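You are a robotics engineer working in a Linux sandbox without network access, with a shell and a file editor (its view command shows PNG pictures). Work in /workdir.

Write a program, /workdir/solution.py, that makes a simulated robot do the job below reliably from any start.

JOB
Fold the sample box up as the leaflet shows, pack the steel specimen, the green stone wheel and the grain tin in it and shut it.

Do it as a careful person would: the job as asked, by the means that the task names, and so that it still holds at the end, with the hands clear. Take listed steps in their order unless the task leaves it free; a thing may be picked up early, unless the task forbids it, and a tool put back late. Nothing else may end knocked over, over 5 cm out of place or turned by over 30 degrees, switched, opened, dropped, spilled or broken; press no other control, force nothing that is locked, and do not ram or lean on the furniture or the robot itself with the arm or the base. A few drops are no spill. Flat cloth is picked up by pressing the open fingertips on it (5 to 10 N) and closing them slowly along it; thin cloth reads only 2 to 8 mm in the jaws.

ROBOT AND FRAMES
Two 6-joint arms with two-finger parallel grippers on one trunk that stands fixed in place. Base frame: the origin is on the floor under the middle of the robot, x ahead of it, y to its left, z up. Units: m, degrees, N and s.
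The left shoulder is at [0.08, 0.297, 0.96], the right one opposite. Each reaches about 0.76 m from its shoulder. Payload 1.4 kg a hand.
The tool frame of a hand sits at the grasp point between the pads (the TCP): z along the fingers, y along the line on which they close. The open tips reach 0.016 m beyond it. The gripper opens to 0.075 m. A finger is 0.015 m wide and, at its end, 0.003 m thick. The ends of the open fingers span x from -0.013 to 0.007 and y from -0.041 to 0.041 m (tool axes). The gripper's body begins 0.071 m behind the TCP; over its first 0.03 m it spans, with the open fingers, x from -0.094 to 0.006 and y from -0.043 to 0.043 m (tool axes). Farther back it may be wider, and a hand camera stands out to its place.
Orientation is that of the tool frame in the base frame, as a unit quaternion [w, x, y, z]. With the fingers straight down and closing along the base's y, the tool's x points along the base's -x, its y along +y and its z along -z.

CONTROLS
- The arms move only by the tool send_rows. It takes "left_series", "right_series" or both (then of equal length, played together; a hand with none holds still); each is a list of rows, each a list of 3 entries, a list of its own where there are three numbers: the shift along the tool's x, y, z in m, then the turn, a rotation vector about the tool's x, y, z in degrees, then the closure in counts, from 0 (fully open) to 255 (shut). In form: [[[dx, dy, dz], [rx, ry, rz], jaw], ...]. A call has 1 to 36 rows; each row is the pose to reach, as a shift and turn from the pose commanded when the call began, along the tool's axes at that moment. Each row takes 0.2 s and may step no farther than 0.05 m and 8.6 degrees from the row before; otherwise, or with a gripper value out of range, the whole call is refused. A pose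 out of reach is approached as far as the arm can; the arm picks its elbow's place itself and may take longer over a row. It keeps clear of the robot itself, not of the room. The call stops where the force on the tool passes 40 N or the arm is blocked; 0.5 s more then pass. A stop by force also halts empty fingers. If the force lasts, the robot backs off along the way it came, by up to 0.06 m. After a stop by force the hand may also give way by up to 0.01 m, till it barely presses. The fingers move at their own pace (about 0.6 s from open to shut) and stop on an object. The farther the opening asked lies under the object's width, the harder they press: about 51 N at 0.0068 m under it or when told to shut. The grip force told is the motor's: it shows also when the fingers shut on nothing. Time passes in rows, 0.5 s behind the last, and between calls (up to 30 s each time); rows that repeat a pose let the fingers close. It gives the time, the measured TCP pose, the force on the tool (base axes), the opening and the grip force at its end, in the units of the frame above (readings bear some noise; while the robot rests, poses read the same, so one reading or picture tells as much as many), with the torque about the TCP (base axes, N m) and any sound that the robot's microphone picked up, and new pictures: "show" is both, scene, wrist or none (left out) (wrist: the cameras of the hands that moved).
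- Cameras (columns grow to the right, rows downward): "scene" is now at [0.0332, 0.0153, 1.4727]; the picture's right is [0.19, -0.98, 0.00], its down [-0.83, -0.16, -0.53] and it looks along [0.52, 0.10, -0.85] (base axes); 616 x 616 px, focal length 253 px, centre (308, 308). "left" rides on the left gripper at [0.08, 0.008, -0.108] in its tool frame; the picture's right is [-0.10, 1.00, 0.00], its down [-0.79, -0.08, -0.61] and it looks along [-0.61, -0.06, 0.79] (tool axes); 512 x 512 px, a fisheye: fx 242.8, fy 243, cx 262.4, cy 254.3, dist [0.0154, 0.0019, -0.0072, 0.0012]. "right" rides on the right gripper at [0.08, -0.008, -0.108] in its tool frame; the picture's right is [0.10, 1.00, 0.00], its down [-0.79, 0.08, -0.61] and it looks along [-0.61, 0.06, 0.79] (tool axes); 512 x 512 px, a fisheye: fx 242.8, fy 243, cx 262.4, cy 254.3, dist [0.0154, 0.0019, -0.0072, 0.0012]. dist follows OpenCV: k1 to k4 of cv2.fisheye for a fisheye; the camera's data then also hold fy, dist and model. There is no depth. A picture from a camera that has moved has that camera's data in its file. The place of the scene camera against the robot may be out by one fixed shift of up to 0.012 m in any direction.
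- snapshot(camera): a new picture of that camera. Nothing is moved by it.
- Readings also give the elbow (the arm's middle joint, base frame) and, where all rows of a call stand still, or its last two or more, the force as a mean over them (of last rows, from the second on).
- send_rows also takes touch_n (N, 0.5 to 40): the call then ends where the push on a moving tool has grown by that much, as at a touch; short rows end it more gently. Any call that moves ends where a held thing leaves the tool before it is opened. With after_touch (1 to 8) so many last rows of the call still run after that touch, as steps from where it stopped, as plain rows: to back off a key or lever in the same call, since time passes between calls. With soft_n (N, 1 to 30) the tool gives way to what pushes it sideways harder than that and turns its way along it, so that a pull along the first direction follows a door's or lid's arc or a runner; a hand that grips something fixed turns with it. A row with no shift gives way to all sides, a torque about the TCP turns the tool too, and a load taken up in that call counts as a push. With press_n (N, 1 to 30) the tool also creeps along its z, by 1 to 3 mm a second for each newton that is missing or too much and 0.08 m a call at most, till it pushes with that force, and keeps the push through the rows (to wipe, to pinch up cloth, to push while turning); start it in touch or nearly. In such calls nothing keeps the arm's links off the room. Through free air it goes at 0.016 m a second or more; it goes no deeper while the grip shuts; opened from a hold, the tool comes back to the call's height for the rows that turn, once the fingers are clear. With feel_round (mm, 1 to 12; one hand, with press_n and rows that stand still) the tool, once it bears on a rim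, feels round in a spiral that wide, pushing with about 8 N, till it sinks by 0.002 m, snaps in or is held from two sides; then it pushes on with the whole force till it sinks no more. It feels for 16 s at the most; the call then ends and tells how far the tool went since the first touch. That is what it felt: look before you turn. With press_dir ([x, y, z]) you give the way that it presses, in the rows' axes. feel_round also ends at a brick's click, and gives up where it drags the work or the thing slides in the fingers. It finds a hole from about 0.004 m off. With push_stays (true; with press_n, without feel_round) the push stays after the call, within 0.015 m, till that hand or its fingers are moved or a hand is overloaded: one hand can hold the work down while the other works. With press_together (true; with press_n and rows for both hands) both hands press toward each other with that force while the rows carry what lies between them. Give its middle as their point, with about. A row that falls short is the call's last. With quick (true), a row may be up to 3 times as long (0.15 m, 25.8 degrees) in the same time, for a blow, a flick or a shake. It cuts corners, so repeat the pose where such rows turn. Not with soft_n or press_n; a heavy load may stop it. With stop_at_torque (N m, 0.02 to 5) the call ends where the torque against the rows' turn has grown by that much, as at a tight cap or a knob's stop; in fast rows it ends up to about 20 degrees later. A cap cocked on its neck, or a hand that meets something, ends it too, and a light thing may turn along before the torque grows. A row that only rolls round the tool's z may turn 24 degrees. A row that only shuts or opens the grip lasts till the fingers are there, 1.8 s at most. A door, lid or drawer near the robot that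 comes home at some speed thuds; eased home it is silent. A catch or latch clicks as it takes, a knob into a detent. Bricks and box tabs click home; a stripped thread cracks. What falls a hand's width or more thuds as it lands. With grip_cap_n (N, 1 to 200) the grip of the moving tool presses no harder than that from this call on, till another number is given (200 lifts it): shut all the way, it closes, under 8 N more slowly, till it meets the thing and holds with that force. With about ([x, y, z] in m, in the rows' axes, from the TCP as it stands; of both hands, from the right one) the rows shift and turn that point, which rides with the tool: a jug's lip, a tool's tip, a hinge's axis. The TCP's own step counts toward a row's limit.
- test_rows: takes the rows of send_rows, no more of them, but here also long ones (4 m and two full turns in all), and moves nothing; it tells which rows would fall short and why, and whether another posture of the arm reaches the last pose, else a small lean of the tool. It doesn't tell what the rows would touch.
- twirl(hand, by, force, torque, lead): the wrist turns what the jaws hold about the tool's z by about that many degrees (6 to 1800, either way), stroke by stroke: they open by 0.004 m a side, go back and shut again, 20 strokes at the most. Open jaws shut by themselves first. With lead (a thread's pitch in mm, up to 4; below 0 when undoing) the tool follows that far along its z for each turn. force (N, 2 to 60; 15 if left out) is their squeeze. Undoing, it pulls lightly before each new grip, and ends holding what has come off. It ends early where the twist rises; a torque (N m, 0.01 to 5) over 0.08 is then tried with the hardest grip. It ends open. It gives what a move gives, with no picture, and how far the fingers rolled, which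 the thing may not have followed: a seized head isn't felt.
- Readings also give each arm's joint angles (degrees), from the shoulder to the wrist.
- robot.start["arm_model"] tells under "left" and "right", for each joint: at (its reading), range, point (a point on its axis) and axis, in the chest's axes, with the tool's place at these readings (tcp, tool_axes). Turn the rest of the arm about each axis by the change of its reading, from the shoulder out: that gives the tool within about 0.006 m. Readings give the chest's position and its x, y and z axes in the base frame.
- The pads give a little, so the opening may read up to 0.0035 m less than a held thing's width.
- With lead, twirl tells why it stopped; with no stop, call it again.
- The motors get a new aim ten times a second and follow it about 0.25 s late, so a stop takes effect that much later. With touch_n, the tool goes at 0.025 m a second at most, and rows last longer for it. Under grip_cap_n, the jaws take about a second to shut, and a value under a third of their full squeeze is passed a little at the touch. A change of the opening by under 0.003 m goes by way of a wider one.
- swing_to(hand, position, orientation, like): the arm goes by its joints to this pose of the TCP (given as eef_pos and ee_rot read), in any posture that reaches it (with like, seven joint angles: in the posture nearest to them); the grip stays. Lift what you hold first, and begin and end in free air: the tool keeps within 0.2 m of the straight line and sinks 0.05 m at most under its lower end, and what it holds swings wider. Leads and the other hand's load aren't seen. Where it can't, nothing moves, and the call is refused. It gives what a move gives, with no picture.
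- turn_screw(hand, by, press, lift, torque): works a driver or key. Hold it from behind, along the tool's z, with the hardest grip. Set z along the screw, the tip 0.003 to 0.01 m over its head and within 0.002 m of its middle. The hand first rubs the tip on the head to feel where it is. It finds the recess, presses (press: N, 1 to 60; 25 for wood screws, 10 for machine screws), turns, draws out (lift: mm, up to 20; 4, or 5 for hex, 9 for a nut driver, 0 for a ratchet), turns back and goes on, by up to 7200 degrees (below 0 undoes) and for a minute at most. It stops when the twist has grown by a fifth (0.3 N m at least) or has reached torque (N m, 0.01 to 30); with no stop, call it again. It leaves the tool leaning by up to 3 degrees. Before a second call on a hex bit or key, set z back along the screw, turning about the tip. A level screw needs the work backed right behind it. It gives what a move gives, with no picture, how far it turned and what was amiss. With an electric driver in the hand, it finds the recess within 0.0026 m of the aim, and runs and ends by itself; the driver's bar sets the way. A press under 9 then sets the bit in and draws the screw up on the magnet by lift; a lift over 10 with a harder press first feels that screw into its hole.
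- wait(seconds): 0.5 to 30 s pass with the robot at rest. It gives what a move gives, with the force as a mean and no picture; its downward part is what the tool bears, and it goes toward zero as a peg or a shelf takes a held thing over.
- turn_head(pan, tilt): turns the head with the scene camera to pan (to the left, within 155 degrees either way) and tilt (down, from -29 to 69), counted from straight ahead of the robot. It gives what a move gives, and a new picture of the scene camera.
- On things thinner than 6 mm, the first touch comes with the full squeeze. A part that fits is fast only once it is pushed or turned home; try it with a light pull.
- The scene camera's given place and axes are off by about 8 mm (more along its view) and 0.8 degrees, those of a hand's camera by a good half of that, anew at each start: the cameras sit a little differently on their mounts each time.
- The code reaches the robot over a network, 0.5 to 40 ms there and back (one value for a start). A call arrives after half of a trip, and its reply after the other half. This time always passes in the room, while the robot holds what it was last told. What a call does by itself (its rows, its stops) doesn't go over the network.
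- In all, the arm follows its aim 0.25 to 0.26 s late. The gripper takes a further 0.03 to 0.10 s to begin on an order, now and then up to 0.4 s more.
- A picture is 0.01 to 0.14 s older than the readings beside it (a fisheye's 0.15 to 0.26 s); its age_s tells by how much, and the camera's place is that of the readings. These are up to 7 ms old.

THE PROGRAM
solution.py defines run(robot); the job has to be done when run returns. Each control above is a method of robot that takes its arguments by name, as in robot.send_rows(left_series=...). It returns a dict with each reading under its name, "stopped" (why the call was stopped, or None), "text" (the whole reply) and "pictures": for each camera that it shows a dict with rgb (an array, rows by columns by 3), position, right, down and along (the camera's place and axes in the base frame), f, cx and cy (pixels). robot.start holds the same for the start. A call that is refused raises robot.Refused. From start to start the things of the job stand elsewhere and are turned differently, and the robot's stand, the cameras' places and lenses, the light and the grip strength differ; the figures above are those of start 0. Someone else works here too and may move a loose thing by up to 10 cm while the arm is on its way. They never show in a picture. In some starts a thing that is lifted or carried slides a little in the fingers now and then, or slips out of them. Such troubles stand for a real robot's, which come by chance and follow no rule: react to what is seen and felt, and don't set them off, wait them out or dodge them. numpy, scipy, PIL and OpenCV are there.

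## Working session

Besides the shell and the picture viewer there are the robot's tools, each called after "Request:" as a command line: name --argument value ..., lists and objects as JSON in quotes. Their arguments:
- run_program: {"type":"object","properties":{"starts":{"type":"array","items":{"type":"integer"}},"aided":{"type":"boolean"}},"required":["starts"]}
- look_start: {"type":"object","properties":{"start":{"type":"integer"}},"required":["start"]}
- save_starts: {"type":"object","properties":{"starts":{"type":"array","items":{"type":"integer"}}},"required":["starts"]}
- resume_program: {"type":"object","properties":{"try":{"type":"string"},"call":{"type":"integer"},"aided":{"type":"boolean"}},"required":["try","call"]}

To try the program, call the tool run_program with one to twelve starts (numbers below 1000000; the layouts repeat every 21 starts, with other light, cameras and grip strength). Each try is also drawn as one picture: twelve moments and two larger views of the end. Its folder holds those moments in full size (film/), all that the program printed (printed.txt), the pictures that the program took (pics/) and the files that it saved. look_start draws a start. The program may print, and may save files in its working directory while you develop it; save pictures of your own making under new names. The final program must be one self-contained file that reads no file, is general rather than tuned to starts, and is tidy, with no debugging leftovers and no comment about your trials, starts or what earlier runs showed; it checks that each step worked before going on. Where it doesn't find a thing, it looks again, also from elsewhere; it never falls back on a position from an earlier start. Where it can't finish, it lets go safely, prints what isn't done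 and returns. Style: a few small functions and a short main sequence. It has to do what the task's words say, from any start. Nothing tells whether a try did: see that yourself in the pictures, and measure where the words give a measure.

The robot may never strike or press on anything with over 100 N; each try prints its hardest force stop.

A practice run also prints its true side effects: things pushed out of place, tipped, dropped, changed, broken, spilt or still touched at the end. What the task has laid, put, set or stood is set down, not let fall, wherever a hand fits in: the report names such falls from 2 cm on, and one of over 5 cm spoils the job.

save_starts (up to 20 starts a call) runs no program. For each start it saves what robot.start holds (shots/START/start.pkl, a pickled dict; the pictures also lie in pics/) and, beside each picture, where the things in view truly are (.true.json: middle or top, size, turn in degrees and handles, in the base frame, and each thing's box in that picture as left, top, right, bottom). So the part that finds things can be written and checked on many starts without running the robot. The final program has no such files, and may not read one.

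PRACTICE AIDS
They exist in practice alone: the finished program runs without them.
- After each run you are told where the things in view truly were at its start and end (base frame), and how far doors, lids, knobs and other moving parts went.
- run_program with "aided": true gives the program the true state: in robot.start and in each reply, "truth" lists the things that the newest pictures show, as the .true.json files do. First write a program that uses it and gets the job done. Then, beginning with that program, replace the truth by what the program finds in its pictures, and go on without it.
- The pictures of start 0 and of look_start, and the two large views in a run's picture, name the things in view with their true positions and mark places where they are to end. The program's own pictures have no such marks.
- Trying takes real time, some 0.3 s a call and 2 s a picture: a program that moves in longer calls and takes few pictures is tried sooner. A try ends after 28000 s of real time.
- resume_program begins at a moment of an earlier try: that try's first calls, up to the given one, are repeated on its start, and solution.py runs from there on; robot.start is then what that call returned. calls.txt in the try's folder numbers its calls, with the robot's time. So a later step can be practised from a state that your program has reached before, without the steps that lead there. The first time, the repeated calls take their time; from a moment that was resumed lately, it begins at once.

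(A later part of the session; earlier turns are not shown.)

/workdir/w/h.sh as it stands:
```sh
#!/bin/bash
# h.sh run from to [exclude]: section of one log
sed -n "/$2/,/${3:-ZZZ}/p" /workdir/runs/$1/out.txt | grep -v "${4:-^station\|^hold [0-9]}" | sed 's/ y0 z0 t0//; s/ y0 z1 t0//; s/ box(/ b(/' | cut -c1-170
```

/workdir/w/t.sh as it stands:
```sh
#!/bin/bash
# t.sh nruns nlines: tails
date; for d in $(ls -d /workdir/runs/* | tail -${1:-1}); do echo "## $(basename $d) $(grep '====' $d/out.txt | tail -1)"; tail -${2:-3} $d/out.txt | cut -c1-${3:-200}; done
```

```bash
cd /workdir/w; ./t.sh 1 30 | grep -v FAULT;  ./h.sh 069_start6 '==== far side' '==== near back' xxx
```

```text
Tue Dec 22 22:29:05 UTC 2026
## 070_start1 ==== seat (call 205)
==== seat (call 205)
deep     y=-54.4 z=2.9 F(-0 1) w=30.2 g=2 F=88.6 T=96.5 I=57.0 sum=152.1 0
o=20     y=-63.8 z=3.7 F(-1 -0) w=19.6 g=0 F=89.6 T=70.1 I=106.5 sum=176.2 0
o=15     y=-64.1 z=4.5 F(1 0) w=15.1 g=0 F=89.6 T=70.0 I=106.5 sum=176.1 0
o=12     y=-63.6 z=4.6 F(2 -1) w=12.4 g=0 F=89.6 T=69.9 I=106.5 sum=176.0 0
o=9      y=-64.5 z=4.5 F(0 -0) w=10.2 g=11 F=89.8 T=69.5 I=108.9 sum=178.2 0
o=13     y=-65.6 z=4.6 F(1 -1) w=13.1 g=0 F=89.8 T=69.5 I=108.9 sum=178.2 0
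o=8      y=-65.0 z=4.7 F(1 1) w=8.6 g=26 F=90.0 T=70.8 I=109.3 sum=180.1 0
o=13     y=-65.5 z=4.8 F(1 -1) w=12.4 g=0 F=89.7 T=75.3 I=103.6 sum=178.6 0
o=6      y=-65.2 z=4.8 F(0 0) w=8.7 g=28 F=89.7 T=76.2 I=104.2 sum=180.1 0
o=13     y=-65.7 z=4.8 F(-1 1) w=12.9 g=0 F=89.6 T=76.5 I=102.4 sum=178.5 0
o=3      y=-65.1 z=5.3 F(-0 0) w=8.7 g=30 F=89.7 T=77.4 I=103.0 sum=180.1 0
o=13     y=-65.6 z=5.9 F(0 -0) w=12.8 g=0 F=89.6 T=77.4 I=101.5 sum=178.5 0
o=0      y=-65.0 z=5.8 F(2 0) w=8.6 g=58 F=89.7 T=78.0 I=102.5 sum=180.2 0
o=13     y=-66.2 z=5.9 F(1 -0) w=13.6 g=0 F=89.6 T=77.9 I=101.0 sum=178.5 0
out      y=-65.0 z=61.9 F(-1 -1) w=24.6 g=0 F=89.6 T=78.0 I=101.0 sum=178.6 0
top3     y=-67.6 z=50.5 F(-0 2) w=0.0 g=39 F=89.5 T=78.4 I=100.6 sum=178.5 0
   SOUND heard: click, click ['heard']
top10    y=-68.1 z=49.5 F(-1 9) w=0.0 g=40 F=89.5 T=80.5 I=98.6 sum=178.6 2
top18    y=-68.7 z=48.8 F(-0 16) w=0.0 g=40 F=89.5 T=80.5 I=98.6 sum=178.6 2
==== far side (call 102)
station [0.29 0.08] 21.0 slack 26.0
station [ 0.365 -0.01 ] -0.0 slack 15.0
look105 l 88/44 d(0 1 -6|1 -1 1) F:11/12 T:5/5 I:17/16 B:4/4 lid:4/-0 FAILED b(3 3) y-1 z39 t12 Eb=1 F=12 T=5 I=16 B=4 
gape   t=195 l (101 -22 3.7) F(0.8 -0.2 0.3) w=70.0 g=0 b(2 4) y-1 z39 t12 
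pinch  t=197 l (97 -21 23.3) F(0.6 0.3 0.3) w=2.1 g=51 b(-4 0) y-1 z33 t12 S=55 Ef=-4 F=16 T=3 I=14 B=4 
down   t=199 l (85 -18 40.8) F(-2.1 2.6 0.8) w=2.1 g=52 b(-8 -3) S=73 Ef=-1 F=0 T=9 I=26 B=-1 
   FAULT None ["row 13 (row 13: the arm would meet the robot's body; short by 0.017 m and 2.0 degrees)"] of 13
stop   t=202 l (55 -25 27.2) F(-5.1 3.8 12.8) w=3.8 g=51 b(6 -10) y-2 z0 t0 S=143 Ef=-10 ef=1 Eb=-10 eb=1 
free   t=212 l (87 2 85.1) F(1.2 -1.1 -0.4) w=25.0 g=0 b(4 -8) y-2 z1 t0 S=87 Ef=-15 Eb=-15 
look113 l 196/15 d(5 -1 0|-0 0 0) S:88/87 Ef:-11/-15 Eb:-17/-15 b(-2 -3) y-1 z1 t0 
==== near side (call 114)
station [ 0.41 -0.16] 7.0 slack 15.0
station [ 0.35 -0.1 ] 21.0 slack 23.0
look117 l 123/8 d(3 -2 4|0 -0 -1) F:10/11 T:5/4 I:17/16 B:4/3 lid:4/3 b(-2 7) y0 z44 t12 F=11 T=4 I=16 B=3 lid=3 
gape   t=219 l (-101 -19 7.7) F(-0.7 2.3 0.7) w=69.4 g=0 b(-2 7) y0 z44 t12 
pinch  t=221 l (-99 -21 28.2) F(-0.0 0.5 0.5) w=2.1 g=52 b(1 3) y0 z36 t13 s=56 ef=-4 F=15 T=3 I=15 B=4 lid=4 w=1 
down   t=222 l (-90 -24 41.9) F(-0.9 2.5 1.3) w=2.1 g=51 b(1 -10) y-1 z1 t0 s=73 ef=-1 F=0 T=8 I=28 B=-0 
stop   t=225 l (-51 -25 24.8) F(-0.7 4.5 12.8) w=3.4 g=51 b(0 -10) y-1 z0 t0 s=142 ef=-8 eb=-8 lid=0 
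free   t=236 l (-86 0 75.8) F(0.4 -1.3 -0.1) w=24.8 g=0 b(-1 -9) y-1 z1 t0 s=87 ef=-15 eb=-16 
look125 l 171/14 d(1 -1 0|0 -0 -1) s:87/87 ef:-13/-15 eb:-18/-16 b(0 -2) y-1 z1 t0 
==== near back ear (call 126)
```

```bash
cd /workdir/w; ./h.sh 069_start6 '==== near back' '==== roll' '^hold [0-9]' | cut -c1-135; for d in ../runs/06[89]*; do echo $(basename $d) $(sed '/==== roll/q' $d/out.txt | grep -o " S=[0-9]*" | tail -3 | tr -d '\n') / $(sed '/==== roll/q' $d/out.txt | grep -o " s=[0-9]*" | tail -3| tr -d '\n') / $(sed -n '/==== roll/,/==== seat/p' $d/out.txt | grep -o " [Ss]=[0-9]*\| T=[0-9]*" | tr -d '\n'); done
```

```text
==== near back ear (call 126)
station [0.35 0.05] -7.0 slack 26.0
look130 l 202/4 d(-1 -3 0|-0 -0 1) s:84/87 eb:-14/-15 b(-2 2) 
gape   t=245 l (-92 103 23.9) F(0.6 -0.1 -0.3) w=45.0 g=0 b(-2 2) 
pinch  t=246 l (-85 103 23.0) F(-1.1 1.5 1.8) w=1.8 g=51 b(-8 2) y1 z1 t0 eb=11 I=27 
stop   t=252 l (-71 38 23.5) F(-0.4 -0.3 1.5) w=1.8 g=51 b(-6 2) y1 z0 t0 eb=151 
free   t=263 l (-51 72 70.4) F(-0.3 0.7 -0.1) w=25.1 g=0 b(-6 2) y1 z1 t0 eb=87 
look138 l 257/20 d(-4 4 0|-0 0 0) eb:87/87 b(1 -3) 
==== far back ear (call 139)
station [0.342 0.048] -6.0 slack 30.0
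look143 l 278/11 d(0 0 0|0 -0 -0) S:88/86 Eb:-14/-15 b(-1 -2) W=1 
gape   t=271 l (91 102 24.1) F(-0.9 0.3 -0.6) w=45.2 g=0 b(-1 -2) 
pinch  t=272 l (78 101 21.8) F(1.8 -1.0 1.6) w=2.0 g=51 b(2 -1) Eb=10 
stop   t=278 l (56 41 24.3) F(0.7 1.0 3.1) w=2.6 g=51 b(-4 -2) y1 z1 t0 Eb=141 
free   t=288 l (41 71 68.3) F(-1.0 -0.9 -0.6) w=25.1 g=0 b(-4 -2) y1 z1 t0 Eb=82 
look151 l 258/10 d(-4 0 0|0 -0 1) Eb:82/82 b(1 -2) 
==== near front ear (call 152)
flat   t=291 r (9 -143 2.5) F(0.3 3.0 9.4) w=2.3 g=51 b(2 -3) T=2 I=23 
station [0.365 0.11 ] -0.0 slack 22.0
look157 l 186/6 d(2 -5 0|-0 0 0) s:83/85 ef:-14/-15 b(0 0) 
gape   t=297 l (-95 -97 30.0) F(-0.8 0.9 -0.2) w=45.0 g=0 b(0 0) 
pinch  t=298 l (-82 -96 31.7) F(-0.3 0.9 0.9) w=2.2 g=51 b(-2 0) s=82 ef=9 
stop   t=304 l (-69 -44 32.5) F(-0.1 -2.0 1.1) w=2.2 g=51 b(-2 0) ef=142 
free   t=314 l (-65 -70 78.8) F(1.5 -0.3 -0.7) w=25.2 g=0 b(-2 0) ef=81 T=1 
look165 l 239/13 d(-2 0 0|-0 0 -0) ef:80/81 b(2 0) 
==== far front ear (call 166)
station [0.335 0.11 ] -0.0 slack 22.0
look170 l 236/9 d(2 2 0|-0 0 -0) S:87/85 Ef:-17/-15 b(0 -1) 
gape   t=321 l (91 -98 31.4) F(-0.4 0.3 0.1) w=45.2 g=0 b(0 -1) 
pinch  t=322 l (69 -93 30.3) F(2.1 -0.6 0.6) w=2.1 g=51 b(2 -1) Ef=30 F=-1 
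stop   t=328 l (64 -51 29.8) F(0.0 -1.7 1.3) w=2.5 g=51 b(9 2) y-3 z1 t0 Ef=127 
free   t=337 l (50 -69 77.6) F(1.6 -1.1 -0.2) w=25.4 g=0 b(9 2) y-3 z1 t0 Ef=75 
look178 l 246/7 d(5 2 0|-0 0 -3) Ef:79/75 b(3 -2) 
==== end (call 179)
station [0.35 0.11] -7.0 slack 23.0
look182 l 281/10 d(2 2 0|-0 -0 -1)  b(1 -3) y1 z1 t0 F=0 
hold   t=345 l (-6 28 2.9) F(2.0 -0.5 11.3) w=0.2 g=37 b(1 -3) y1 z0 t0 
up     t=346 r (7 -142 12.6) F(1.0 0.7 0.3) w=2.3 g=51 b(1 -4) F=7 I=14 
up     t=347 r (6 -134 31.5) F(-1.4 0.7 -2.9) w=2.3 g=51 b(1 -4) F=22 T=3 
up     t=348 r (6 -123 47.2) F(0.2 0.2 -4.0) w=2.3 g=51 b(0 -3) S=83 F=37 T=4 I=15 
up     t=349 r (6 -102 63.8) F(-1.8 -2.7 -2.6) w=2.3 g=51 b(1 -3) S=79 Ef=82 ef=83 F=60 T=2 I=12 
back   t=354 r (8 -129 42.6) F(1.0 1.4 -1.1) w=2.3 g=51 b(0 -3) Ef=75 F=35 T=0 
free   t=356 r (4 -159 74.1) F(1.1 0.6 -0.9) w=25.2 g=0 b(0 -3) F=31 
==== roll (call 192)
068_start0 S=154 S=88 S=85 / s=150 s=87 s=84 / T=4 T=5 T=13 T=36 S=89 s=89 T=94 T=98
068_start1 S=145 S=155 S=89 / s=144 s=151 s=87 /
068_start2 S=154 S=88 S=85 / s=151 s=87 s=83 / T=2 T=4 T=11 T=26 s=87 T=78 S=90 T=91 s=90 T=98
068_start3 S=152 S=87 S=83 / s=151 s=87 s=84 / T=1 s=82 T=4 T=13 T=33 S=89 s=89 T=93 T=98
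069_start0 S=145 S=88 S=85 / s=72 s=142 s=86 / s=82 T=3 T=12 T=30 S=89 s=89 T=92 T=98
069_start1 S=144 S=88 S=85 / s=145 s=87 s=83 / T=4 T=10 T=15 T=43 T=57 T=59 S=91 s=91 T=98 T=97
069_start2 S=142 S=86 S=84 / s=143 s=87 s=83 / T=4 T=12 T=25 S=88 s=88 T=83 T=97
069_start5 S=142 S=87 S=84 / s=144 s=87 s=84 / T=4 T=12 T=26 S=88 s=88 T=82 T=92 T=97
069_start6 S=87 S=83 S=79 / s=142 s=87 s=82 / T=2 S=77 T=3 T=5 T=12 s=80 T=24 T=46 S=80 T=49 T=53 S=83 s=83 T=58 T=62 T=64
069_start7 S=143 S=88 S=85 / s=143 s=87 s=83 / T=3 T=7 T=14 T=33 T=52 T=54 T=56 T=65 s=86 T=68 S=88 T=72
```

```bash
cd /workdir/w; for i in 1 7 5; do ./h.sh 069_start$i '==== roll' '==== seat' | cut -c1-135; done; for d in ../runs/06[89]*; do echo $(basename $d) $(sed -n '/==== near front ear/,/==== roll/p' $d/out.txt | grep -o " [Ee]f=[0-9][0-9][0-9]*" | tr -d '\n'); done
```

```text
==== roll (call 188)
look190 r 175/23 d(1 -1 0|0 0 -0) F:29/30 T:1/1 I:14/13 S:89/85 b(4 2) y-1 z0 t0 
roll   t=348 r (0 -129 36.3) F(-0.7 -1.0 0.9) w=20.1 g=0 b(4 2) y-1 z0 t0 
roll   t=350 r (0 -110 53.6) F(0.6 -1.7 -1.0) w=30.2 g=0 b(4 2) y-1 z0 t0 F=50 
roll   t=351 r (0 -89 65.2) F(0.6 -2.9 1.2) w=40.1 g=0 b(4 2) y-1 z0 t0 F=68 T=4 I=14 
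roll   t=352 r (0 -65 69.2) F(-0.2 -1.3 1.9) w=46.3 g=1 b(4 2) y-1 z0 t0 Ef=89 ef=89 F=88 
roll   t=353 r (0 -59 63.7) F(1.5 -3.9 5.8) w=46.4 g=2 b(4 2) y-1 z0 t0 Ef=96 ef=95 F=91 T=10 I=19 
roll   t=355 r (0 -58 60.3) F(-0.1 -2.7 10.2) w=44.1 g=4 b(4 2) y-1 z0 t0 Ef=108 ef=105 T=15 I=24 
roll   t=356 r (0 -55 53.7) F(0.5 -1.2 11.1) w=43.1 g=4 b(4 2) y-1 z0 t0 Ef=100 ef=98 T=43 I=25 
roll   t=357 r (-1 -53 50.2) F(0.1 -2.1 15.3) w=43.1 g=4 b(4 2) y-1 z0 t0 T=57 I=26 
wait   t=359 r (-1 -53 49.8) F(-0.1 -1.0 14.2) w=43.1 g=4 b(4 2) y-1 z0 t0 T=59 
roll   t=360 r (0 -43 31.2) F(-0.4 1.3 6.2) w=35.6 g=2 b(4 2) y-1 z0 t0 S=91 s=91 Ef=92 ef=92 T=98 I=33 
roll   t=362 r (1 -44 8.4) F(-0.1 1.9 2.3) w=30.7 g=1 b(4 2) y-1 z0 t0 I=58 
roll   t=363 r (1 -42 1.5) F(-0.3 1.0 5.5) w=30.6 g=0 b(4 2) y-1 z0 t0 Ef=90 ef=90 T=97 
==== seat (call 204)
==== roll (call 196)
look198 r 141/12 d(-2 0 0|-0 -0 -0) F:32/32 T:1/1 I:15/12 b(3 -1) y1 z0 t0 
roll   t=366 r (0 -128 38.3) F(-0.1 -1.0 0.5) w=19.9 g=0 b(3 -1) y1 z0 t0 
roll   t=367 r (0 -110 53.1) F(-0.8 -1.2 -0.9) w=30.2 g=0 b(3 -1) y1 z0 t0 F=54 
roll   t=369 r (0 -89 65.3) F(0.5 -1.5 -0.7) w=40.1 g=0 b(3 -1) y1 z0 t0 F=73 T=3 
roll   t=370 r (0 -67 68.0) F(0.8 -2.5 1.5) w=46.2 g=1 b(3 -1) y1 z0 t0 Ef=91 ef=91 F=91 T=7 I=16 
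roll   t=371 r (0 -61 63.4) F(-0.2 -5.3 6.1) w=46.0 g=2 b(3 -1) y1 z0 t0 Ef=114 ef=108 T=14 I=23 
roll   t=372 r (0 -58 56.8) F(0.1 -2.5 8.9) w=43.8 g=3 b(3 -1) y1 z0 t0 T=33 I=25 
roll   t=374 r (0 -57 50.1) F(0.4 -1.5 11.8) w=43.9 g=4 b(3 -1) y1 z0 t0 Ef=104 ef=102 T=52 
roll   t=375 r (0 -57 48.9) F(0.1 -1.9 13.0) w=43.9 g=4 b(3 -1) y1 z0 t0 T=54 I=26 
wait   t=377 r (0 -57 48.3) F(-0.3 -1.4 13.0) w=43.9 g=4 b(3 -1) y1 z0 t0 T=56 
roll   t=379 r (1 -54 46.3) F(0.1 -6.2 15.0) w=35.3 g=1 b(3 -1) y1 z0 t0 T=65 
roll   t=380 r (3 -54 44.7) F(-0.2 -5.9 20.0) w=30.9 g=0 b(3 -1) y1 z0 t0 s=86 Ef=101 T=68 
roll   t=381 r (3 -53 42.8) F(1.0 -4.6 22.7) w=29.6 g=0 b(3 -1) y1 z0 t0 S=88 T=72 I=29 
==== seat (call 212)
==== roll (call 180)
look182 r 152/28 d(-1 -1 0|-0 -0 1) F:30/30 T:1/1 I:14/13 b(-1 -1) y1 z0 t0 
roll   t=329 r (0 -129 37.3) F(-0.4 0.2 0.1) w=20.0 g=0 b(-1 -1) y1 z0 t0 
roll   t=330 r (0 -109 54.6) F(-0.6 -1.7 -1.0) w=29.9 g=0 b(-1 -1) y1 z0 t0 F=52 
roll   t=331 r (0 -88 65.7) F(-0.2 -1.6 -0.5) w=39.9 g=0 b(-1 -1) y1 z0 t0 F=70 T=4 I=15 
roll   t=333 r (0 -63 69.6) F(-0.6 -2.6 0.3) w=46.3 g=1 b(-1 -1) y1 z0 t0 Ef=90 ef=90 F=91 
roll   t=334 r (0 -59 66.4) F(0.4 -3.5 5.8) w=46.6 g=2 b(-1 -1) y1 z0 t0 Ef=100 ef=99 T=12 I=23 
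roll   t=335 r (0 -55 61.5) F(-0.3 -2.0 10.9) w=43.3 g=3 b(-1 -1) y1 z0 t0 Ef=106 ef=105 T=26 I=26 
roll   t=337 r (0 -56 46.2) F(0.1 2.8 8.2) w=43.3 g=3 b(-1 -1) y1 z0 t0 S=88 s=88 Ef=89 ef=89 F=86 T=82 
roll   t=338 r (-1 -55 42.2) F(-0.1 0.7 11.3) w=43.3 g=4 b(-1 -1) y1 z0 t0 T=92 I=29 
wait   t=340 r (-1 -55 42.1) F(-0.3 0.6 10.5) w=43.3 g=3 b(-1 -1) y1 z0 t0 
roll   t=341 r (0 -45 26.4) F(-0.1 0.6 4.0) w=35.6 g=2 b(-1 -1) y1 z0 t0 F=88 T=97 I=44 
roll   t=342 r (0 -46 6.7) F(-0.4 1.0 3.7) w=30.6 g=1 b(-1 -1) y1 z0 t0 I=62 
roll   t=344 r (0 -44 4.3) F(-0.3 -1.0 7.0) w=30.5 g=1 b(-1 -1) y1 z0 t0 
==== seat (call 196)
068_start0 ef=38 ef=142 ef=81 Ef=30 Ef=40 Ef=142 Ef=81 Ef=84 ef=84
068_start1 ef=38 ef=141 ef=81 Ef=30 Ef=39 Ef=142 Ef=81
068_start2 ef=38 ef=141 ef=81 Ef=30 Ef=39 Ef=142 Ef=81 Ef=84 ef=84
068_start3 ef=38 ef=141 ef=81 Ef=30 Ef=39 Ef=142 Ef=81 Ef=85 ef=84
069_start0 ef=142 ef=81 Ef=30 Ef=142 Ef=81 Ef=84 ef=84
069_start1 ef=141 ef=80 Ef=30 Ef=142 Ef=81 Ef=85 ef=84
069_start2 ef=142 ef=81 Ef=30 Ef=142 Ef=81 ef=84
069_start5 ef=141 ef=81 Ef=30 Ef=142 Ef=81 Ef=84 ef=84
069_start6 ef=142 ef=81 Ef=30 Ef=127 Ef=75 Ef=82 ef=83 Ef=75
069_start7 ef=141 ef=80 Ef=31 Ef=142 Ef=82 Ef=85 ef=84
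```

View /workdir/runs/069_start6/fit_194.jpg

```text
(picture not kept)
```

```bash
cd /workdir/w; sed -n 286,300p ../runs/069_start2/calls.txt | tr '\n' ';'; ls ../runs/069_start2/pics | sed -n '/^2[89]\|^0[3-9]/p' | grep png | tr '\n' ' '; grep errors ../runs/069_start*/out.txt; grep -h -A3 "^transfer" ../runs/069_start[57]/out.txt ../runs/065_start[01]/out.txt | grep "^transfer\|^good" | cut -c1-80 | paste - - | tail -22
```

```text
286 503.9 s wait;287 507.5 s send_rows;288 511.5 s send_rows;289 511.5 s snapshot;290 513.1 s send_rows;291 515.0 s send_rows;292 516.4 s send_rows;293 520.0 s send_rows;294 520.0 s snapshot;295 521.7 s send_rows;296 523.4 s send_rows;297 524.7 s send_rows;298 528.4 s send_rows;299 528.4 s snapshot;300 531.6 s send_rows;031_left.png 035_scene.png 040_right.png 052_right.png 065_left.png 077_right.png 089_right.png 283_left.png 292_left.png ../runs/069_start0/out.txt:errors [[0.5, -0.2, 0.8, 0.1, -0.3, -2.3], [0.1, 1.3, -0.8, 1.3, 0.4, -0.2]] [4, 1]
../runs/069_start1/out.txt:errors [[1.4, 0.8, -0.2, -2.5, -0.4, 2.8], [0.3, -0.6, 1.9, -2.0, 2.8, -1.0]] [5, 3]
../runs/069_start2/out.txt:errors [[1.0, 0.4, -0.5, -2.6, 0.4, 2.7], [1.8, 0.6, -0.1, -0.3, -1.2, 4.2]] [5, 4]
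../runs/069_start5/out.txt:errors [[0.6, -0.1, 0.8, -1.0, -0.5, 0.4], [0.2, 0.8, -0.3, 0.8, 0.5, -0.4]] [5, 5]
../runs/069_start6/out.txt:errors [[1.5, 0.2, 0.0, -0.5, -1.5, -2.1], [1.7, -0.3, 0.6, 1.4, -1.4, 0.5]] [4, 5]
../runs/069_start7/out.txt:errors [[-1.3, -0.4, 2.1, 1.5, -0.5, 0.5], [-1.8, 0.4, 0.4, -0.7, 1.8, -1.8]] [5, 3]
transfer green stone wheel left lean 24 0 slack 22.0 22.0 to [0.6  0.33 0.74]	good green 0.98 at (0.543 0.272) off (-6 -9)
transfer green stone wheel left lean 24 0 slack 22.0 22.0 to [0.6  0.33 0.74]	good green 0.99 at (0.574 0.276) off (-8 -7)
transfer green stone wheel left lean 24 0 slack 22.0 22.0 to [0.6  0.33 0.74]	good green 0.98 at (0.576 0.277) off (-6 -7)
transfer grain tin right lean 0 0 slack 22.0 22.0 to [ 0.36 -0.45  0.74]	good grain 1.00 at (0.383 -0.381) off (-20 -6)
transfer steel specimen left lean 12 0 slack 21.0 19.0 to [ 0.358 -0.037  0.743]	good steel 0.90 at (0.479 0.447) off (0 -5) y-3
transfer green stone wheel left lean 24 0 slack 22.0 16.0 to [ 0.32  -0.084  0.7	good green 0.96 at (0.599 0.328) off (-1 -10)
transfer grain tin right lean 0 0 slack 22.0 18.0 to [ 0.385 -0.092  0.743]	good grain 1.00 at (0.360 -0.451) off (-22 -8)
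transfer green stone wheel left lean 0 0 slack 22.0 20.0 to [0.42 0.48 0.74]	good green 0.82 at (0.443 0.208) off (-9 1)
transfer steel specimen left lean 24 0 slack -13.0 18.0 to [ 0.396 -0.012  0.743	good steel 0.85 at (0.614 0.157) off (-6 -6) y1
transfer green stone wheel left lean 0 0 slack 22.0 19.0 to [ 0.367 -0.068  0.74	good green 1.00 at (0.421 0.485) off (-6 7)
transfer grain tin right lean 12 0 slack 22.0 17.0 to [ 0.433 -0.067  0.743]	good grain 0.96 at (0.540 -0.446) off (0 0)
transfer steel specimen left lean 0 0 slack 21.0 22.0 to [0.3  0.48 0.74]	good steel 1.00 at (0.339 0.329) off (0 3) y1
transfer green stone wheel left lean 0 0 slack 22.0 20.0 to [0.45 0.48 0.74]	good green 1.00 at (0.449 0.269) off (0 6)
transfer grain tin right lean 0 0 slack 21.0 22.0 to [ 0.27 -0.36  0.74]	good grain 1.00 at (0.260 -0.198) off (8 7)
transfer grain tin right lean 0 0 slack 21.0 22.0 to [ 0.27 -0.36  0.74]	good grain 1.00 at (0.294 -0.211) off (8 9)
transfer grain tin right lean 0 0 slack 22.0 22.0 to [ 0.27 -0.36  0.74]	good grain 1.00 at (0.294 -0.213) off (8 7)
transfer steel specimen left lean 12 0 slack 22.0 19.0 to [ 0.396 -0.012  0.743]	good steel 0.98 at (0.296 0.482) off (-6 7) y2
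transfer green stone wheel left lean -25 0 slack 21.0 -31.0 to [ 0.479 -0.185  0	good green 1.00 at (0.446 0.485) off (-4 12)
transfer grain tin right lean 12 0 slack 21.0 17.0 to [ 0.545 -0.184  0.743]	good grain 0.00
good grain 0.23 at (0.194 -0.514) off (19 -21)	transfer grain tin right lean 0 0 slack -16.0 13.0 to [ 0.545 -0.184  0.743]
good grain 0.65 at (0.185 -0.495) off (10 -1)	transfer grain tin right lean 0 0 slack -18.0 13.0 to [ 0.545 -0.184  0.743]
good grain 0.63 at (0.186 -0.496) off (10 -2)	
```

```bash
cd /workdir/w; wc -l src/*.py; cat mk.sh; cat src/a_geo.py src/b_rig.py
```

```text
  251 src/a_geo.py
  131 src/b_rig.py
  151 src/c_see.py
  136 src/c_zfind.py
   78 src/c_ztrack.py
  827 src/d_job.py
   14 src/y_main.py
   87 src/z_dev.py
 1675 total
#!/bin/bash
cd /workdir/w/src; cat a_geo.py b_rig.py $(ls c_*.py 2>/dev/null) d_job.py z_dev.py y_main.py ${1:+../x/$1.py} > /workdir/solution.py
"""Folds the sample box as the leaflet shows, packs the three goods and shuts it.

All planning is done for a blank whose lid points to the robot's left; if it points
to the right, Rig mirrors the whole world. Poses are 4x4 matrices (or arrays of them).
Box frame: origin on the table under the middle of the base, y toward the lid.
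"""
import itertools
import re

import cv2
import numpy as np
from numpy.linalg import inv, norm
from scipy.linalg import block_diag
from scipy.ndimage import median_filter
from scipy.optimize import least_squares
from scipy.spatial import ConvexHull, cKDTree
from scipy.spatial.transform import Rotation

TABLE = 0.74
CARD = 0.003
TIP = 0.016                       # the fingertips lie this far beyond the TCP
SPAN = 0.075                      # widest opening of the jaws
FRONT, BACK = "right", "left"     # the hands at the blank's front end and at its lid end
OTHER = {FRONT: BACK, BACK: FRONT}
X, Y, Z = np.eye(3)


class Trouble(Exception):
    """A step did not work out."""


# ---------------------------------------------------------------- poses

def shift(x=0.0, y=0.0, z=0.0):
    p = np.stack(np.broadcast_arrays(x, y, z), -1)
    T = np.zeros(p.shape[:-1] + (4, 4)) + np.eye(4)
    T[..., :3, 3] = p
    return T


def spin(axis, degrees):
    a = np.radians(degrees)
    T = np.zeros(np.shape(a) + (4, 4)) + np.eye(4)
    i, j = ("xyz".index(axis) + 1) % 3, ("xyz".index(axis) + 2) % 3
    T[..., i, i] = T[..., j, j] = np.cos(a)
    T[..., j, i], T[..., i, j] = np.sin(a), -np.sin(a)
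    return T


def twist(move, turn):
    T = shift(*np.moveaxis(move, -1, 0))
    T[..., :3, :3] = Rotation.from_rotvec(np.array(turn)).as_matrix()
    return T


def turn_of(T):
    return Rotation.from_matrix(T[:3, :3]).as_rotvec()


def apply(T, points):
    return np.asarray(points) @ np.swapaxes(T[..., :3, :3], -1, -2) + T[..., None, :3, 3]


def place(T, point=(0, 0, 0)):
    return T[..., :3, :3] @ np.asarray(point, float) + T[..., :3, 3]


def between(A, B, s):
    T = A @ twist((0, 0, 0), turn_of(inv(A) @ B) * s)
    T[:3, 3] = place(A) * (1 - s) + place(B) * s
    return T


def on_table(x, y, yaw):
    return shift(x, y, TABLE) @ spin("z", yaw)


def yaw_of(T):
    return np.degrees(np.arctan2(-T[..., 0, 1], T[..., 1, 1]))


def planar(T):
    return shift(T[0, 3], T[1, 3]) @ spin("z", yaw_of(T))


def finger(x, y, z, lean=0.0, toward=90.0, camera=180.0):
    """Tool with its tips at a point, leaning so that they point toward one heading,
    and with its camera toward another."""
    tilt = spin("z", toward) @ spin("y", -np.asarray(lean, float)) @ spin("z", np.subtract(camera, toward))
    return shift(x, y, z) @ tilt @ spin("x", 180) @ shift(z=-TIP)


def pinch(u, v, slant, side):
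    """Tool that pinches a panel from its free edge, in the panel's frame: tips at (u, v)."""
    T = np.eye(4)
    T[:3, :3] = np.c_[side * X, side * Z, -Y]
    return shift(u, v) @ spin("z", slant) @ T @ shift(z=-TIP)


# ---------------------------------------------------------------- the blank

def mirrored(half):
    return half + [(-u, v) for u, v in half[::-1]]


def handed(outline, sign):
    return [(sign * u, v) for u, v in outline[::sign]]


def ear(length):
    return [(22, 0), (22, length - 21), (12, length), (-22, length), (-22, 0)]


WING = [(60, 0), (55, 10), (45, 20.5), (33, 29), (17, 37), (-45, 37), (-60, 0)]

# name: parent, middle of the hinge (mm), heading away from it, outline about the hinge (mm)
SHEET = {
    "base": (None, (0, 0), 90, mirrored([(81.5, -71.5), (81.5, 71.5)])),
    "front wall": ("base", (0, -71.5), -90, mirrored([(82, 0), (82, 48.2)])),
    "wall top": ("front wall", (0, -119.7), -90, mirrored([(78.5, 0), (78, 6.7)])),
    "inner wall": ("wall top", (0, -126.4), -90, mirrored([(78, 0), (75.5, 44.6)])),
    "back wall": ("base", (0, 71.5), 90, mirrored([(82, 0), (82, 48)])),
    "lid": ("back wall", (0, 119.5), 90, mirrored([(77, 0), (77, 132.9)])),
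    "flap": ("lid", (0, 252.4), 90, mirrored([(69, 0), (56, 40)])),
}
for side, s in (("far", 1), ("near", -1)):
    SHEET[side + " side"] = ("base", (s * 81.5, 0), 90 - s * 90, mirrored([(68, 0), (68, 48)]))
    SHEET[side + " front ear"] = (side + " side", (s * 106, -68), -90, handed(ear(57.3), -s))
    SHEET[side + " back ear"] = (side + " side", (s * 106, 68), 90, handed(ear(55.3), s))
    SHEET[side + " wing"] = ("lid", (s * 77, 186), 90 - s * 90, handed(WING, s))
    SHEET[side + " tab"] = ("inner wall", (s * 45, -171), -90, mirrored([(17.5, 0), (16, 2.7)]))


PANELS = list(SHEET)
FLAT = {name: shift(x / 1000, y / 1000, CARD / 2) @ spin("z", heading - 90)
        for name, (_, (x, y), heading, _) in SHEET.items()}
HINGE = {name: inv(FLAT[parent]) @ FLAT[name] for name, (parent, *_) in SHEET.items() if parent}
CREASES = [name for name in HINGE if "tab" not in name]


def panel(name, folds):
    """Frame of a panel in the box frame: x along its hinge, y outward, z off its inner face."""
    if name == "base":
        return FLAT[name]
    return panel(SHEET[name][0], folds) @ HINGE[name] @ spin("x", folds.get(name, 0))


def all_panels(folds):
    return np.stack(np.broadcast_arrays(*(panel(name, folds) for name in PANELS)), -3)


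def corners(folds):
    return np.vstack([apply(panel(name, folds), [(u / 1000, v / 1000, 0) for u, v in SHEET[name][3]])
                      for name in SHEET])


# ---------------------------------------------------------------- the arms

SHOULDER = {"left": np.array([0.06, 0.3, 0.96]), "right": np.array([0.06, -0.3, 0.96])}
UPPER, LOWER, WRIST, ELBOW_SET = 0.264, 0.2522, 0.074, 13.76
LIMITS = np.array([145, 115, 85, 87.3, 87.3, 117.3])
STIFFNESS = np.radians([80, 80, 80, 10, 10, 10])      # N m per degree
LINKS = (((0, 0, 0), "z"), ((0.02, 0, 0), "y"), ((0, 0, 0.264), "y"),
         ((0.245, 0, 0.06), "y"), ((WRIST, 0, 0), "z"), ((0, 0, 0), "x"))
FLANGE = shift(0.1663, 0, -0.044) @ spin("y", 90)


def joints(hand, T):
    """Joint angles for tool poses, and how much of the arm's length is left over."""
    w = place(T @ inv(FLANGE)) - SHOULDER[hand]
    swing = np.degrees(np.arctan2(w[..., 1], w[..., 0]))
    R = spin("z", -swing) @ T
    pitch = np.arctan2(-R[..., 2, 2], R[..., 0, 2])
    yaw = np.degrees(np.arcsin(np.clip(R[..., 1, 2], -1, 1)))
    R = spin("z", -yaw) @ spin("y", -np.degrees(pitch)) @ R
    roll = np.degrees(np.arctan2(R[..., 2, 1], R[..., 1, 1]))
    out = np.hypot(w[..., 0], w[..., 1]) - WRIST * np.cos(pitch) - 0.02
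    up = w[..., 2] + WRIST * np.sin(pitch)
    bend = np.arccos(np.clip((out ** 2 + up ** 2 - UPPER ** 2 - LOWER ** 2) / (2 * UPPER * LOWER), -1, 1))
    lift = np.degrees(np.arctan2(out, up) - np.arctan2(LOWER * np.sin(bend), UPPER + LOWER * np.cos(bend)))
    elbow = np.degrees(bend) + ELBOW_SET - 90
    q = np.stack([swing, lift, elbow, np.degrees(pitch) - lift - elbow, yaw, roll], -1)
    return q, UPPER + LOWER - np.hypot(out, up)


def links(hand, q):
    """Frames of the six joints and of the tool."""
    frames = [shift(*SHOULDER[hand])]
    for i, (offset, axis) in enumerate(LINKS):
        frames.append(frames[-1] @ shift(*offset) @ spin(axis, q[..., i]))
    return frames[1:] + [frames[-1] @ FLANGE]


def bent(hand, T, errors):
    """Where a tool pose gets to when the joints are off by some degrees."""
    return links(hand, joints(hand, T)[0] + errors)[-1]


def within_limits(hand, T):
    """Tool poses, turned about the fingertips as far as the ends of the wrist's joints demand."""
    if (abs(joints(hand, T)[0]) <= LIMITS).all():
        return T
    tips = place(T, (0, 0, TIP))
    for _ in range(4):
        reached = links(hand, np.clip(joints(hand, T)[0], -LIMITS, LIMITS))[-1]
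        T = shift(*0.6 * (tips - place(reached, (0, 0, TIP))).T) @ reached
    return reached


def pushing(hand, T, force, tip=(0, 0, TIP)):
    """The command under which the soft arm stands at T and pushes with a force."""
    torque = [(np.cross(place(T, tip) - place(F), force) * F[..., :3, "xyz".index(axis)]).sum(-1)
              for F, (_, axis) in zip(links(hand, joints(hand, T)[0]), LINKS)]
    return bent(hand, T, np.stack(torque, -1) / STIFFNESS)


def balls(hand, T, opening=0.01):
    """Centres and radii of balls that cover the hand and the forearm."""
    body = [(-0.044, 0, z, 0.033) for z in (-0.185, -0.155, -0.125)]
    body += [(x, y, -0.086, 0.021) for x in (-0.078, -0.044, -0.01) for y in (-0.028, 0, 0.028)]
    body += [(0.039, 0, -0.137, 0.009), (0.066, 0, -0.126, 0.009), (0.088, 0, -0.118, 0.022)]
    body += [(x, s * (opening / 2 + y), z, r) for s in (-1, 1) for x, y, z, r in
             ((-0.01, 0.007, -0.03, 0.013), (-0.008, 0.01, -0.058, 0.016), (-0.045, 0.006, -0.05, 0.014),
              (-0.032, 0.004, -0.024, 0.009), (-0.066, 0.007, -0.06, 0.012))]
    body = np.array(body)
    frames = links(hand, joints(hand, T)[0])
    forearm = apply(frames[2], np.linspace((0, 0, 0), LINKS[3][0], 4))
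    motor = apply(frames[3], [(WRIST, 0, 0.045), (WRIST, 0, 0.075)])
    return (np.concatenate([apply(T, body[:, :3]), forearm, motor], -2),
            np.r_[body[:, 3], 0.055, 0.045, 0.045, 0.05, 0.036, 0.036])


def to_body(points):
    return np.hypot(np.maximum(points[..., 0] - 0.155, 0), np.maximum(points[..., 2] - 0.895, 0))


def slack(hand, T, room, opening=0.01, other=None, solid=True):
    """How far tool poses are from the joint limits, the robot's body, the room and the other
    hand's poses, in degrees or millimetres, whichever is least."""
    q, spare = joints(hand, T)
    centres, radii = balls(hand, T, opening)
    gaps = [to_body(centres) - radii]
    if solid:
        gaps += [centres[..., 2] - radii - TABLE + 0.015, room.to_things(centres) - radii + 0.01]
    if other is not None:
        theirs, their_radii = balls(OTHER[hand], other)
        squares = ((centres ** 2).sum(-1)[..., None] + (theirs ** 2).sum(-1)[..., None, :]
                   - 2 * centres @ np.swapaxes(theirs, -1, -2))
        gaps.append((np.sqrt(np.maximum(squares, 0)) - their_radii).min(-1) - radii - 0.008)
    limits = [88 - abs(q[..., 3]), 88 - abs(q[..., 4]), 118 - abs(q[..., 5]), 82 - q[..., 2], spare * 1000]
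    return np.min(np.broadcast_arrays(*limits, *(g.min(-1) * 1000 for g in gaps)), 0)


# ---------------------------------------------------------------- the robot

class Rig:
    """Moves the hands through poses, in the real world or in its mirror image."""

    def __init__(self, robot):
        self.robot, self.reply = robot, robot.start
        self.glass, self.real = np.eye(4), {FRONT: FRONT, BACK: BACK}
        self.errors = {hand: np.zeros(6) for hand in OTHER}     # true joint angles less their readings
        self.sent = {hand: self.reading(hand) for hand in OTHER}
        self.jaw = {hand: SPAN for hand in OTHER}
        self.astray = set()       # hands whose command is only known roughly
        self.clicks = 0

    def mirror(self):
        glass = np.diag([1.0, -1, 1, 1])
        self.glass, self.real = glass @ self.glass, {hand: self.real[OTHER[hand]] for hand in OTHER}
        self.sent = {hand: glass @ self.sent[OTHER[hand]] @ glass for hand in OTHER}
        self.jaw = {hand: self.jaw[OTHER[hand]] for hand in OTHER}

    def read(self, hand, what):
        return self.reply[f"{self.real[hand]}_{what}"]

    def reading(self, hand):
        w, x, y, z = self.read(hand, "ee_rot")
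        T = twist(self.read(hand, "eef_pos"), Rotation.from_quat([x, y, z, w]).as_rotvec())
        return self.glass @ T @ self.glass

    def pose(self, hand):
        return bent(hand, self.reading(hand), self.errors[hand])

    def aim(self, hand):
        return bent(hand, self.sent[hand], self.errors[hand])

    def width(self, hand):
        return self.read(hand, "width")

    def force(self, hand):
        return self.glass[:3, :3] @ self.read(hand, "ft_force")

    def move(self, paths, jaws=None, step=0.03, turn=7.0, rest=0):
        """Takes the hands through their lists of poses, in step with each other. A hand's entry
        in jaws is one opening for the whole way, or one for each pose."""
        rows = {hand: list(zip(bent(hand, np.array(poses), -self.errors[hand]),
                               np.broadcast_to((jaws or {}).get(hand, self.jaw[hand]), len(poses))))
                for hand, poses in paths.items()}
        rows = {hand: found + found[-1:] * rest for hand, found in rows.items()}
        if any(self.jaw[hand] == 0 < found[0][1] for hand, found in rows.items()):
            rows = {hand: [(self.sent[hand], found[0][1])] + found for hand, found in rows.items()}
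        idle = {hand: (self.sent[hand], self.jaw[hand]) for hand in OTHER if hand not in rows}
        while any(rows.values()):
            rows = self.subdivide(rows, step, turn)
            rows = self.subdivide({hand: zip(within_limits(hand, np.array([T for T, _ in found])),
                                             [jaw for _, jaw in found]) for hand, found in rows.items()}, 0.049, 8.5)
            done = self.send({hand: found[:36] for hand, found in rows.items()})
            rows = {hand: found[done:] for hand, found in rows.items()}
            if self.reply["stopped"]:
                rows.update({hand: [row] * max(map(len, rows.values())) for hand, row in idle.items()})

    def subdivide(self, goals, step, turn):
        rows = {hand: [(self.sent[hand], None)] for hand in goals}
        for goal in zip(*goals.values()):
            legs = [(rows[hand][-1][0], B, jaw) for hand, (B, jaw) in zip(goals, goal)]
            count = int(max(max(norm(place(A) - place(B)) / step, np.degrees(norm(turn_of(inv(A) @ B))) / turn)
                            for A, B, _ in legs) - 1e-6) + 1
            for hand, (A, B, jaw) in zip(goals, legs):
                rows[hand] += [(between(A, B, (i + 1) / count), jaw) for i in range(count)]
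        return {hand: found[1:] for hand, found in rows.items()}

    def send(self, rows):
        """Plays rows, and tells how many of them are done. A row that falls short is skipped, and
        card that slides out of the jaws only interrupts."""
        series = {}
        for hand, found in rows.items():
            steps = [(self.glass @ inv(self.sent[hand]) @ T @ self.glass, jaw) for T, jaw in found]
            series[self.real[hand] + "_series"] = [
                [place(D).tolist(), np.degrees(turn_of(D)).tolist(), int(round(255 * (1 - jaw / SPAN)))]
                for D, jaw in steps]
        self.reply = self.robot.send_rows(**series)
        self.clicks += str(self.reply.get("heard")).count("click")
        stop = self.reply["stopped"]
        short = {hand: text for key, text in self.reply.items() for hand in rows
                 if key.startswith(self.real[hand]) and "out of reach" in key}
        row = re.search(r"row (\d+)", stop or " ".join(short.values()))
        done = int(row[1]) if row else len(found)
        for hand, found in rows.items():
            self.sent[hand], self.jaw[hand] = found[done - 1]
        if stop or short: log('   FAULT', str(stop)[:70], [v[:110] for v in short.values()], 'of', len(found)); open('stop.txt','a').write(self.reply['text']+'\n')
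        if stop:
            self.sent, self.astray = {hand: self.reading(hand) for hand in OTHER}, set()
            if "left the tool" not in stop:
                raise Trouble(stop)
            return done - 1
        for hand in short:
            force = self.force(hand)
            self.sent[hand] = pushing(hand, self.reading(hand), -force * (norm(force) > 4))
            self.astray.add(hand)
        return done

    def go(self, hand, *poses, jaw=None, **pace):
        self.move({hand: poses}, None if jaw is None else {hand: jaw}, **pace)

    def arch(self, hand, goal, count=6):
        """Poses on the way to a goal by way of the joints, nowhere lower than the straight line."""
        start, end = joints(hand, self.aim(hand))[0], joints(hand, goal)[0]
        s = np.linspace(0, 1, count + 1)[1:-1]
        way = links(hand, start + s[:, None] * (end - start))[-1]
        floor = self.aim(hand)[2, 3] * (1 - s) + goal[2, 3] * s
        way[:, 2, 3] = np.maximum(way[:, 2, 3], floor)
        return [*way, goal]

    def travel(self, goals, jaws=None, rest=0):
        self.move({hand: self.arch(hand, goal) for hand, goal in goals.items()}, jaws, step=0.045, turn=8.4, rest=rest)

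    def wait(self, seconds):
        self.reply = self.robot.wait(seconds=seconds)

    def turn_head(self, pan, tilt):
        self.reply = self.robot.turn_head(pan=pan * self.glass[1, 1], tilt=tilt)

    def picture(self, camera):
        if camera in self.astray:
            self.astray.remove(camera)
            self.sent[camera] = self.reading(camera)
        name = self.real.get(camera, camera)
        shot = dict(self.robot.snapshot(camera=name)["pictures"][name])
        for key in ("position", "right", "down", "along"):
            shot[key] = self.glass[:3, :3] @ shot[key]
        return shot
```

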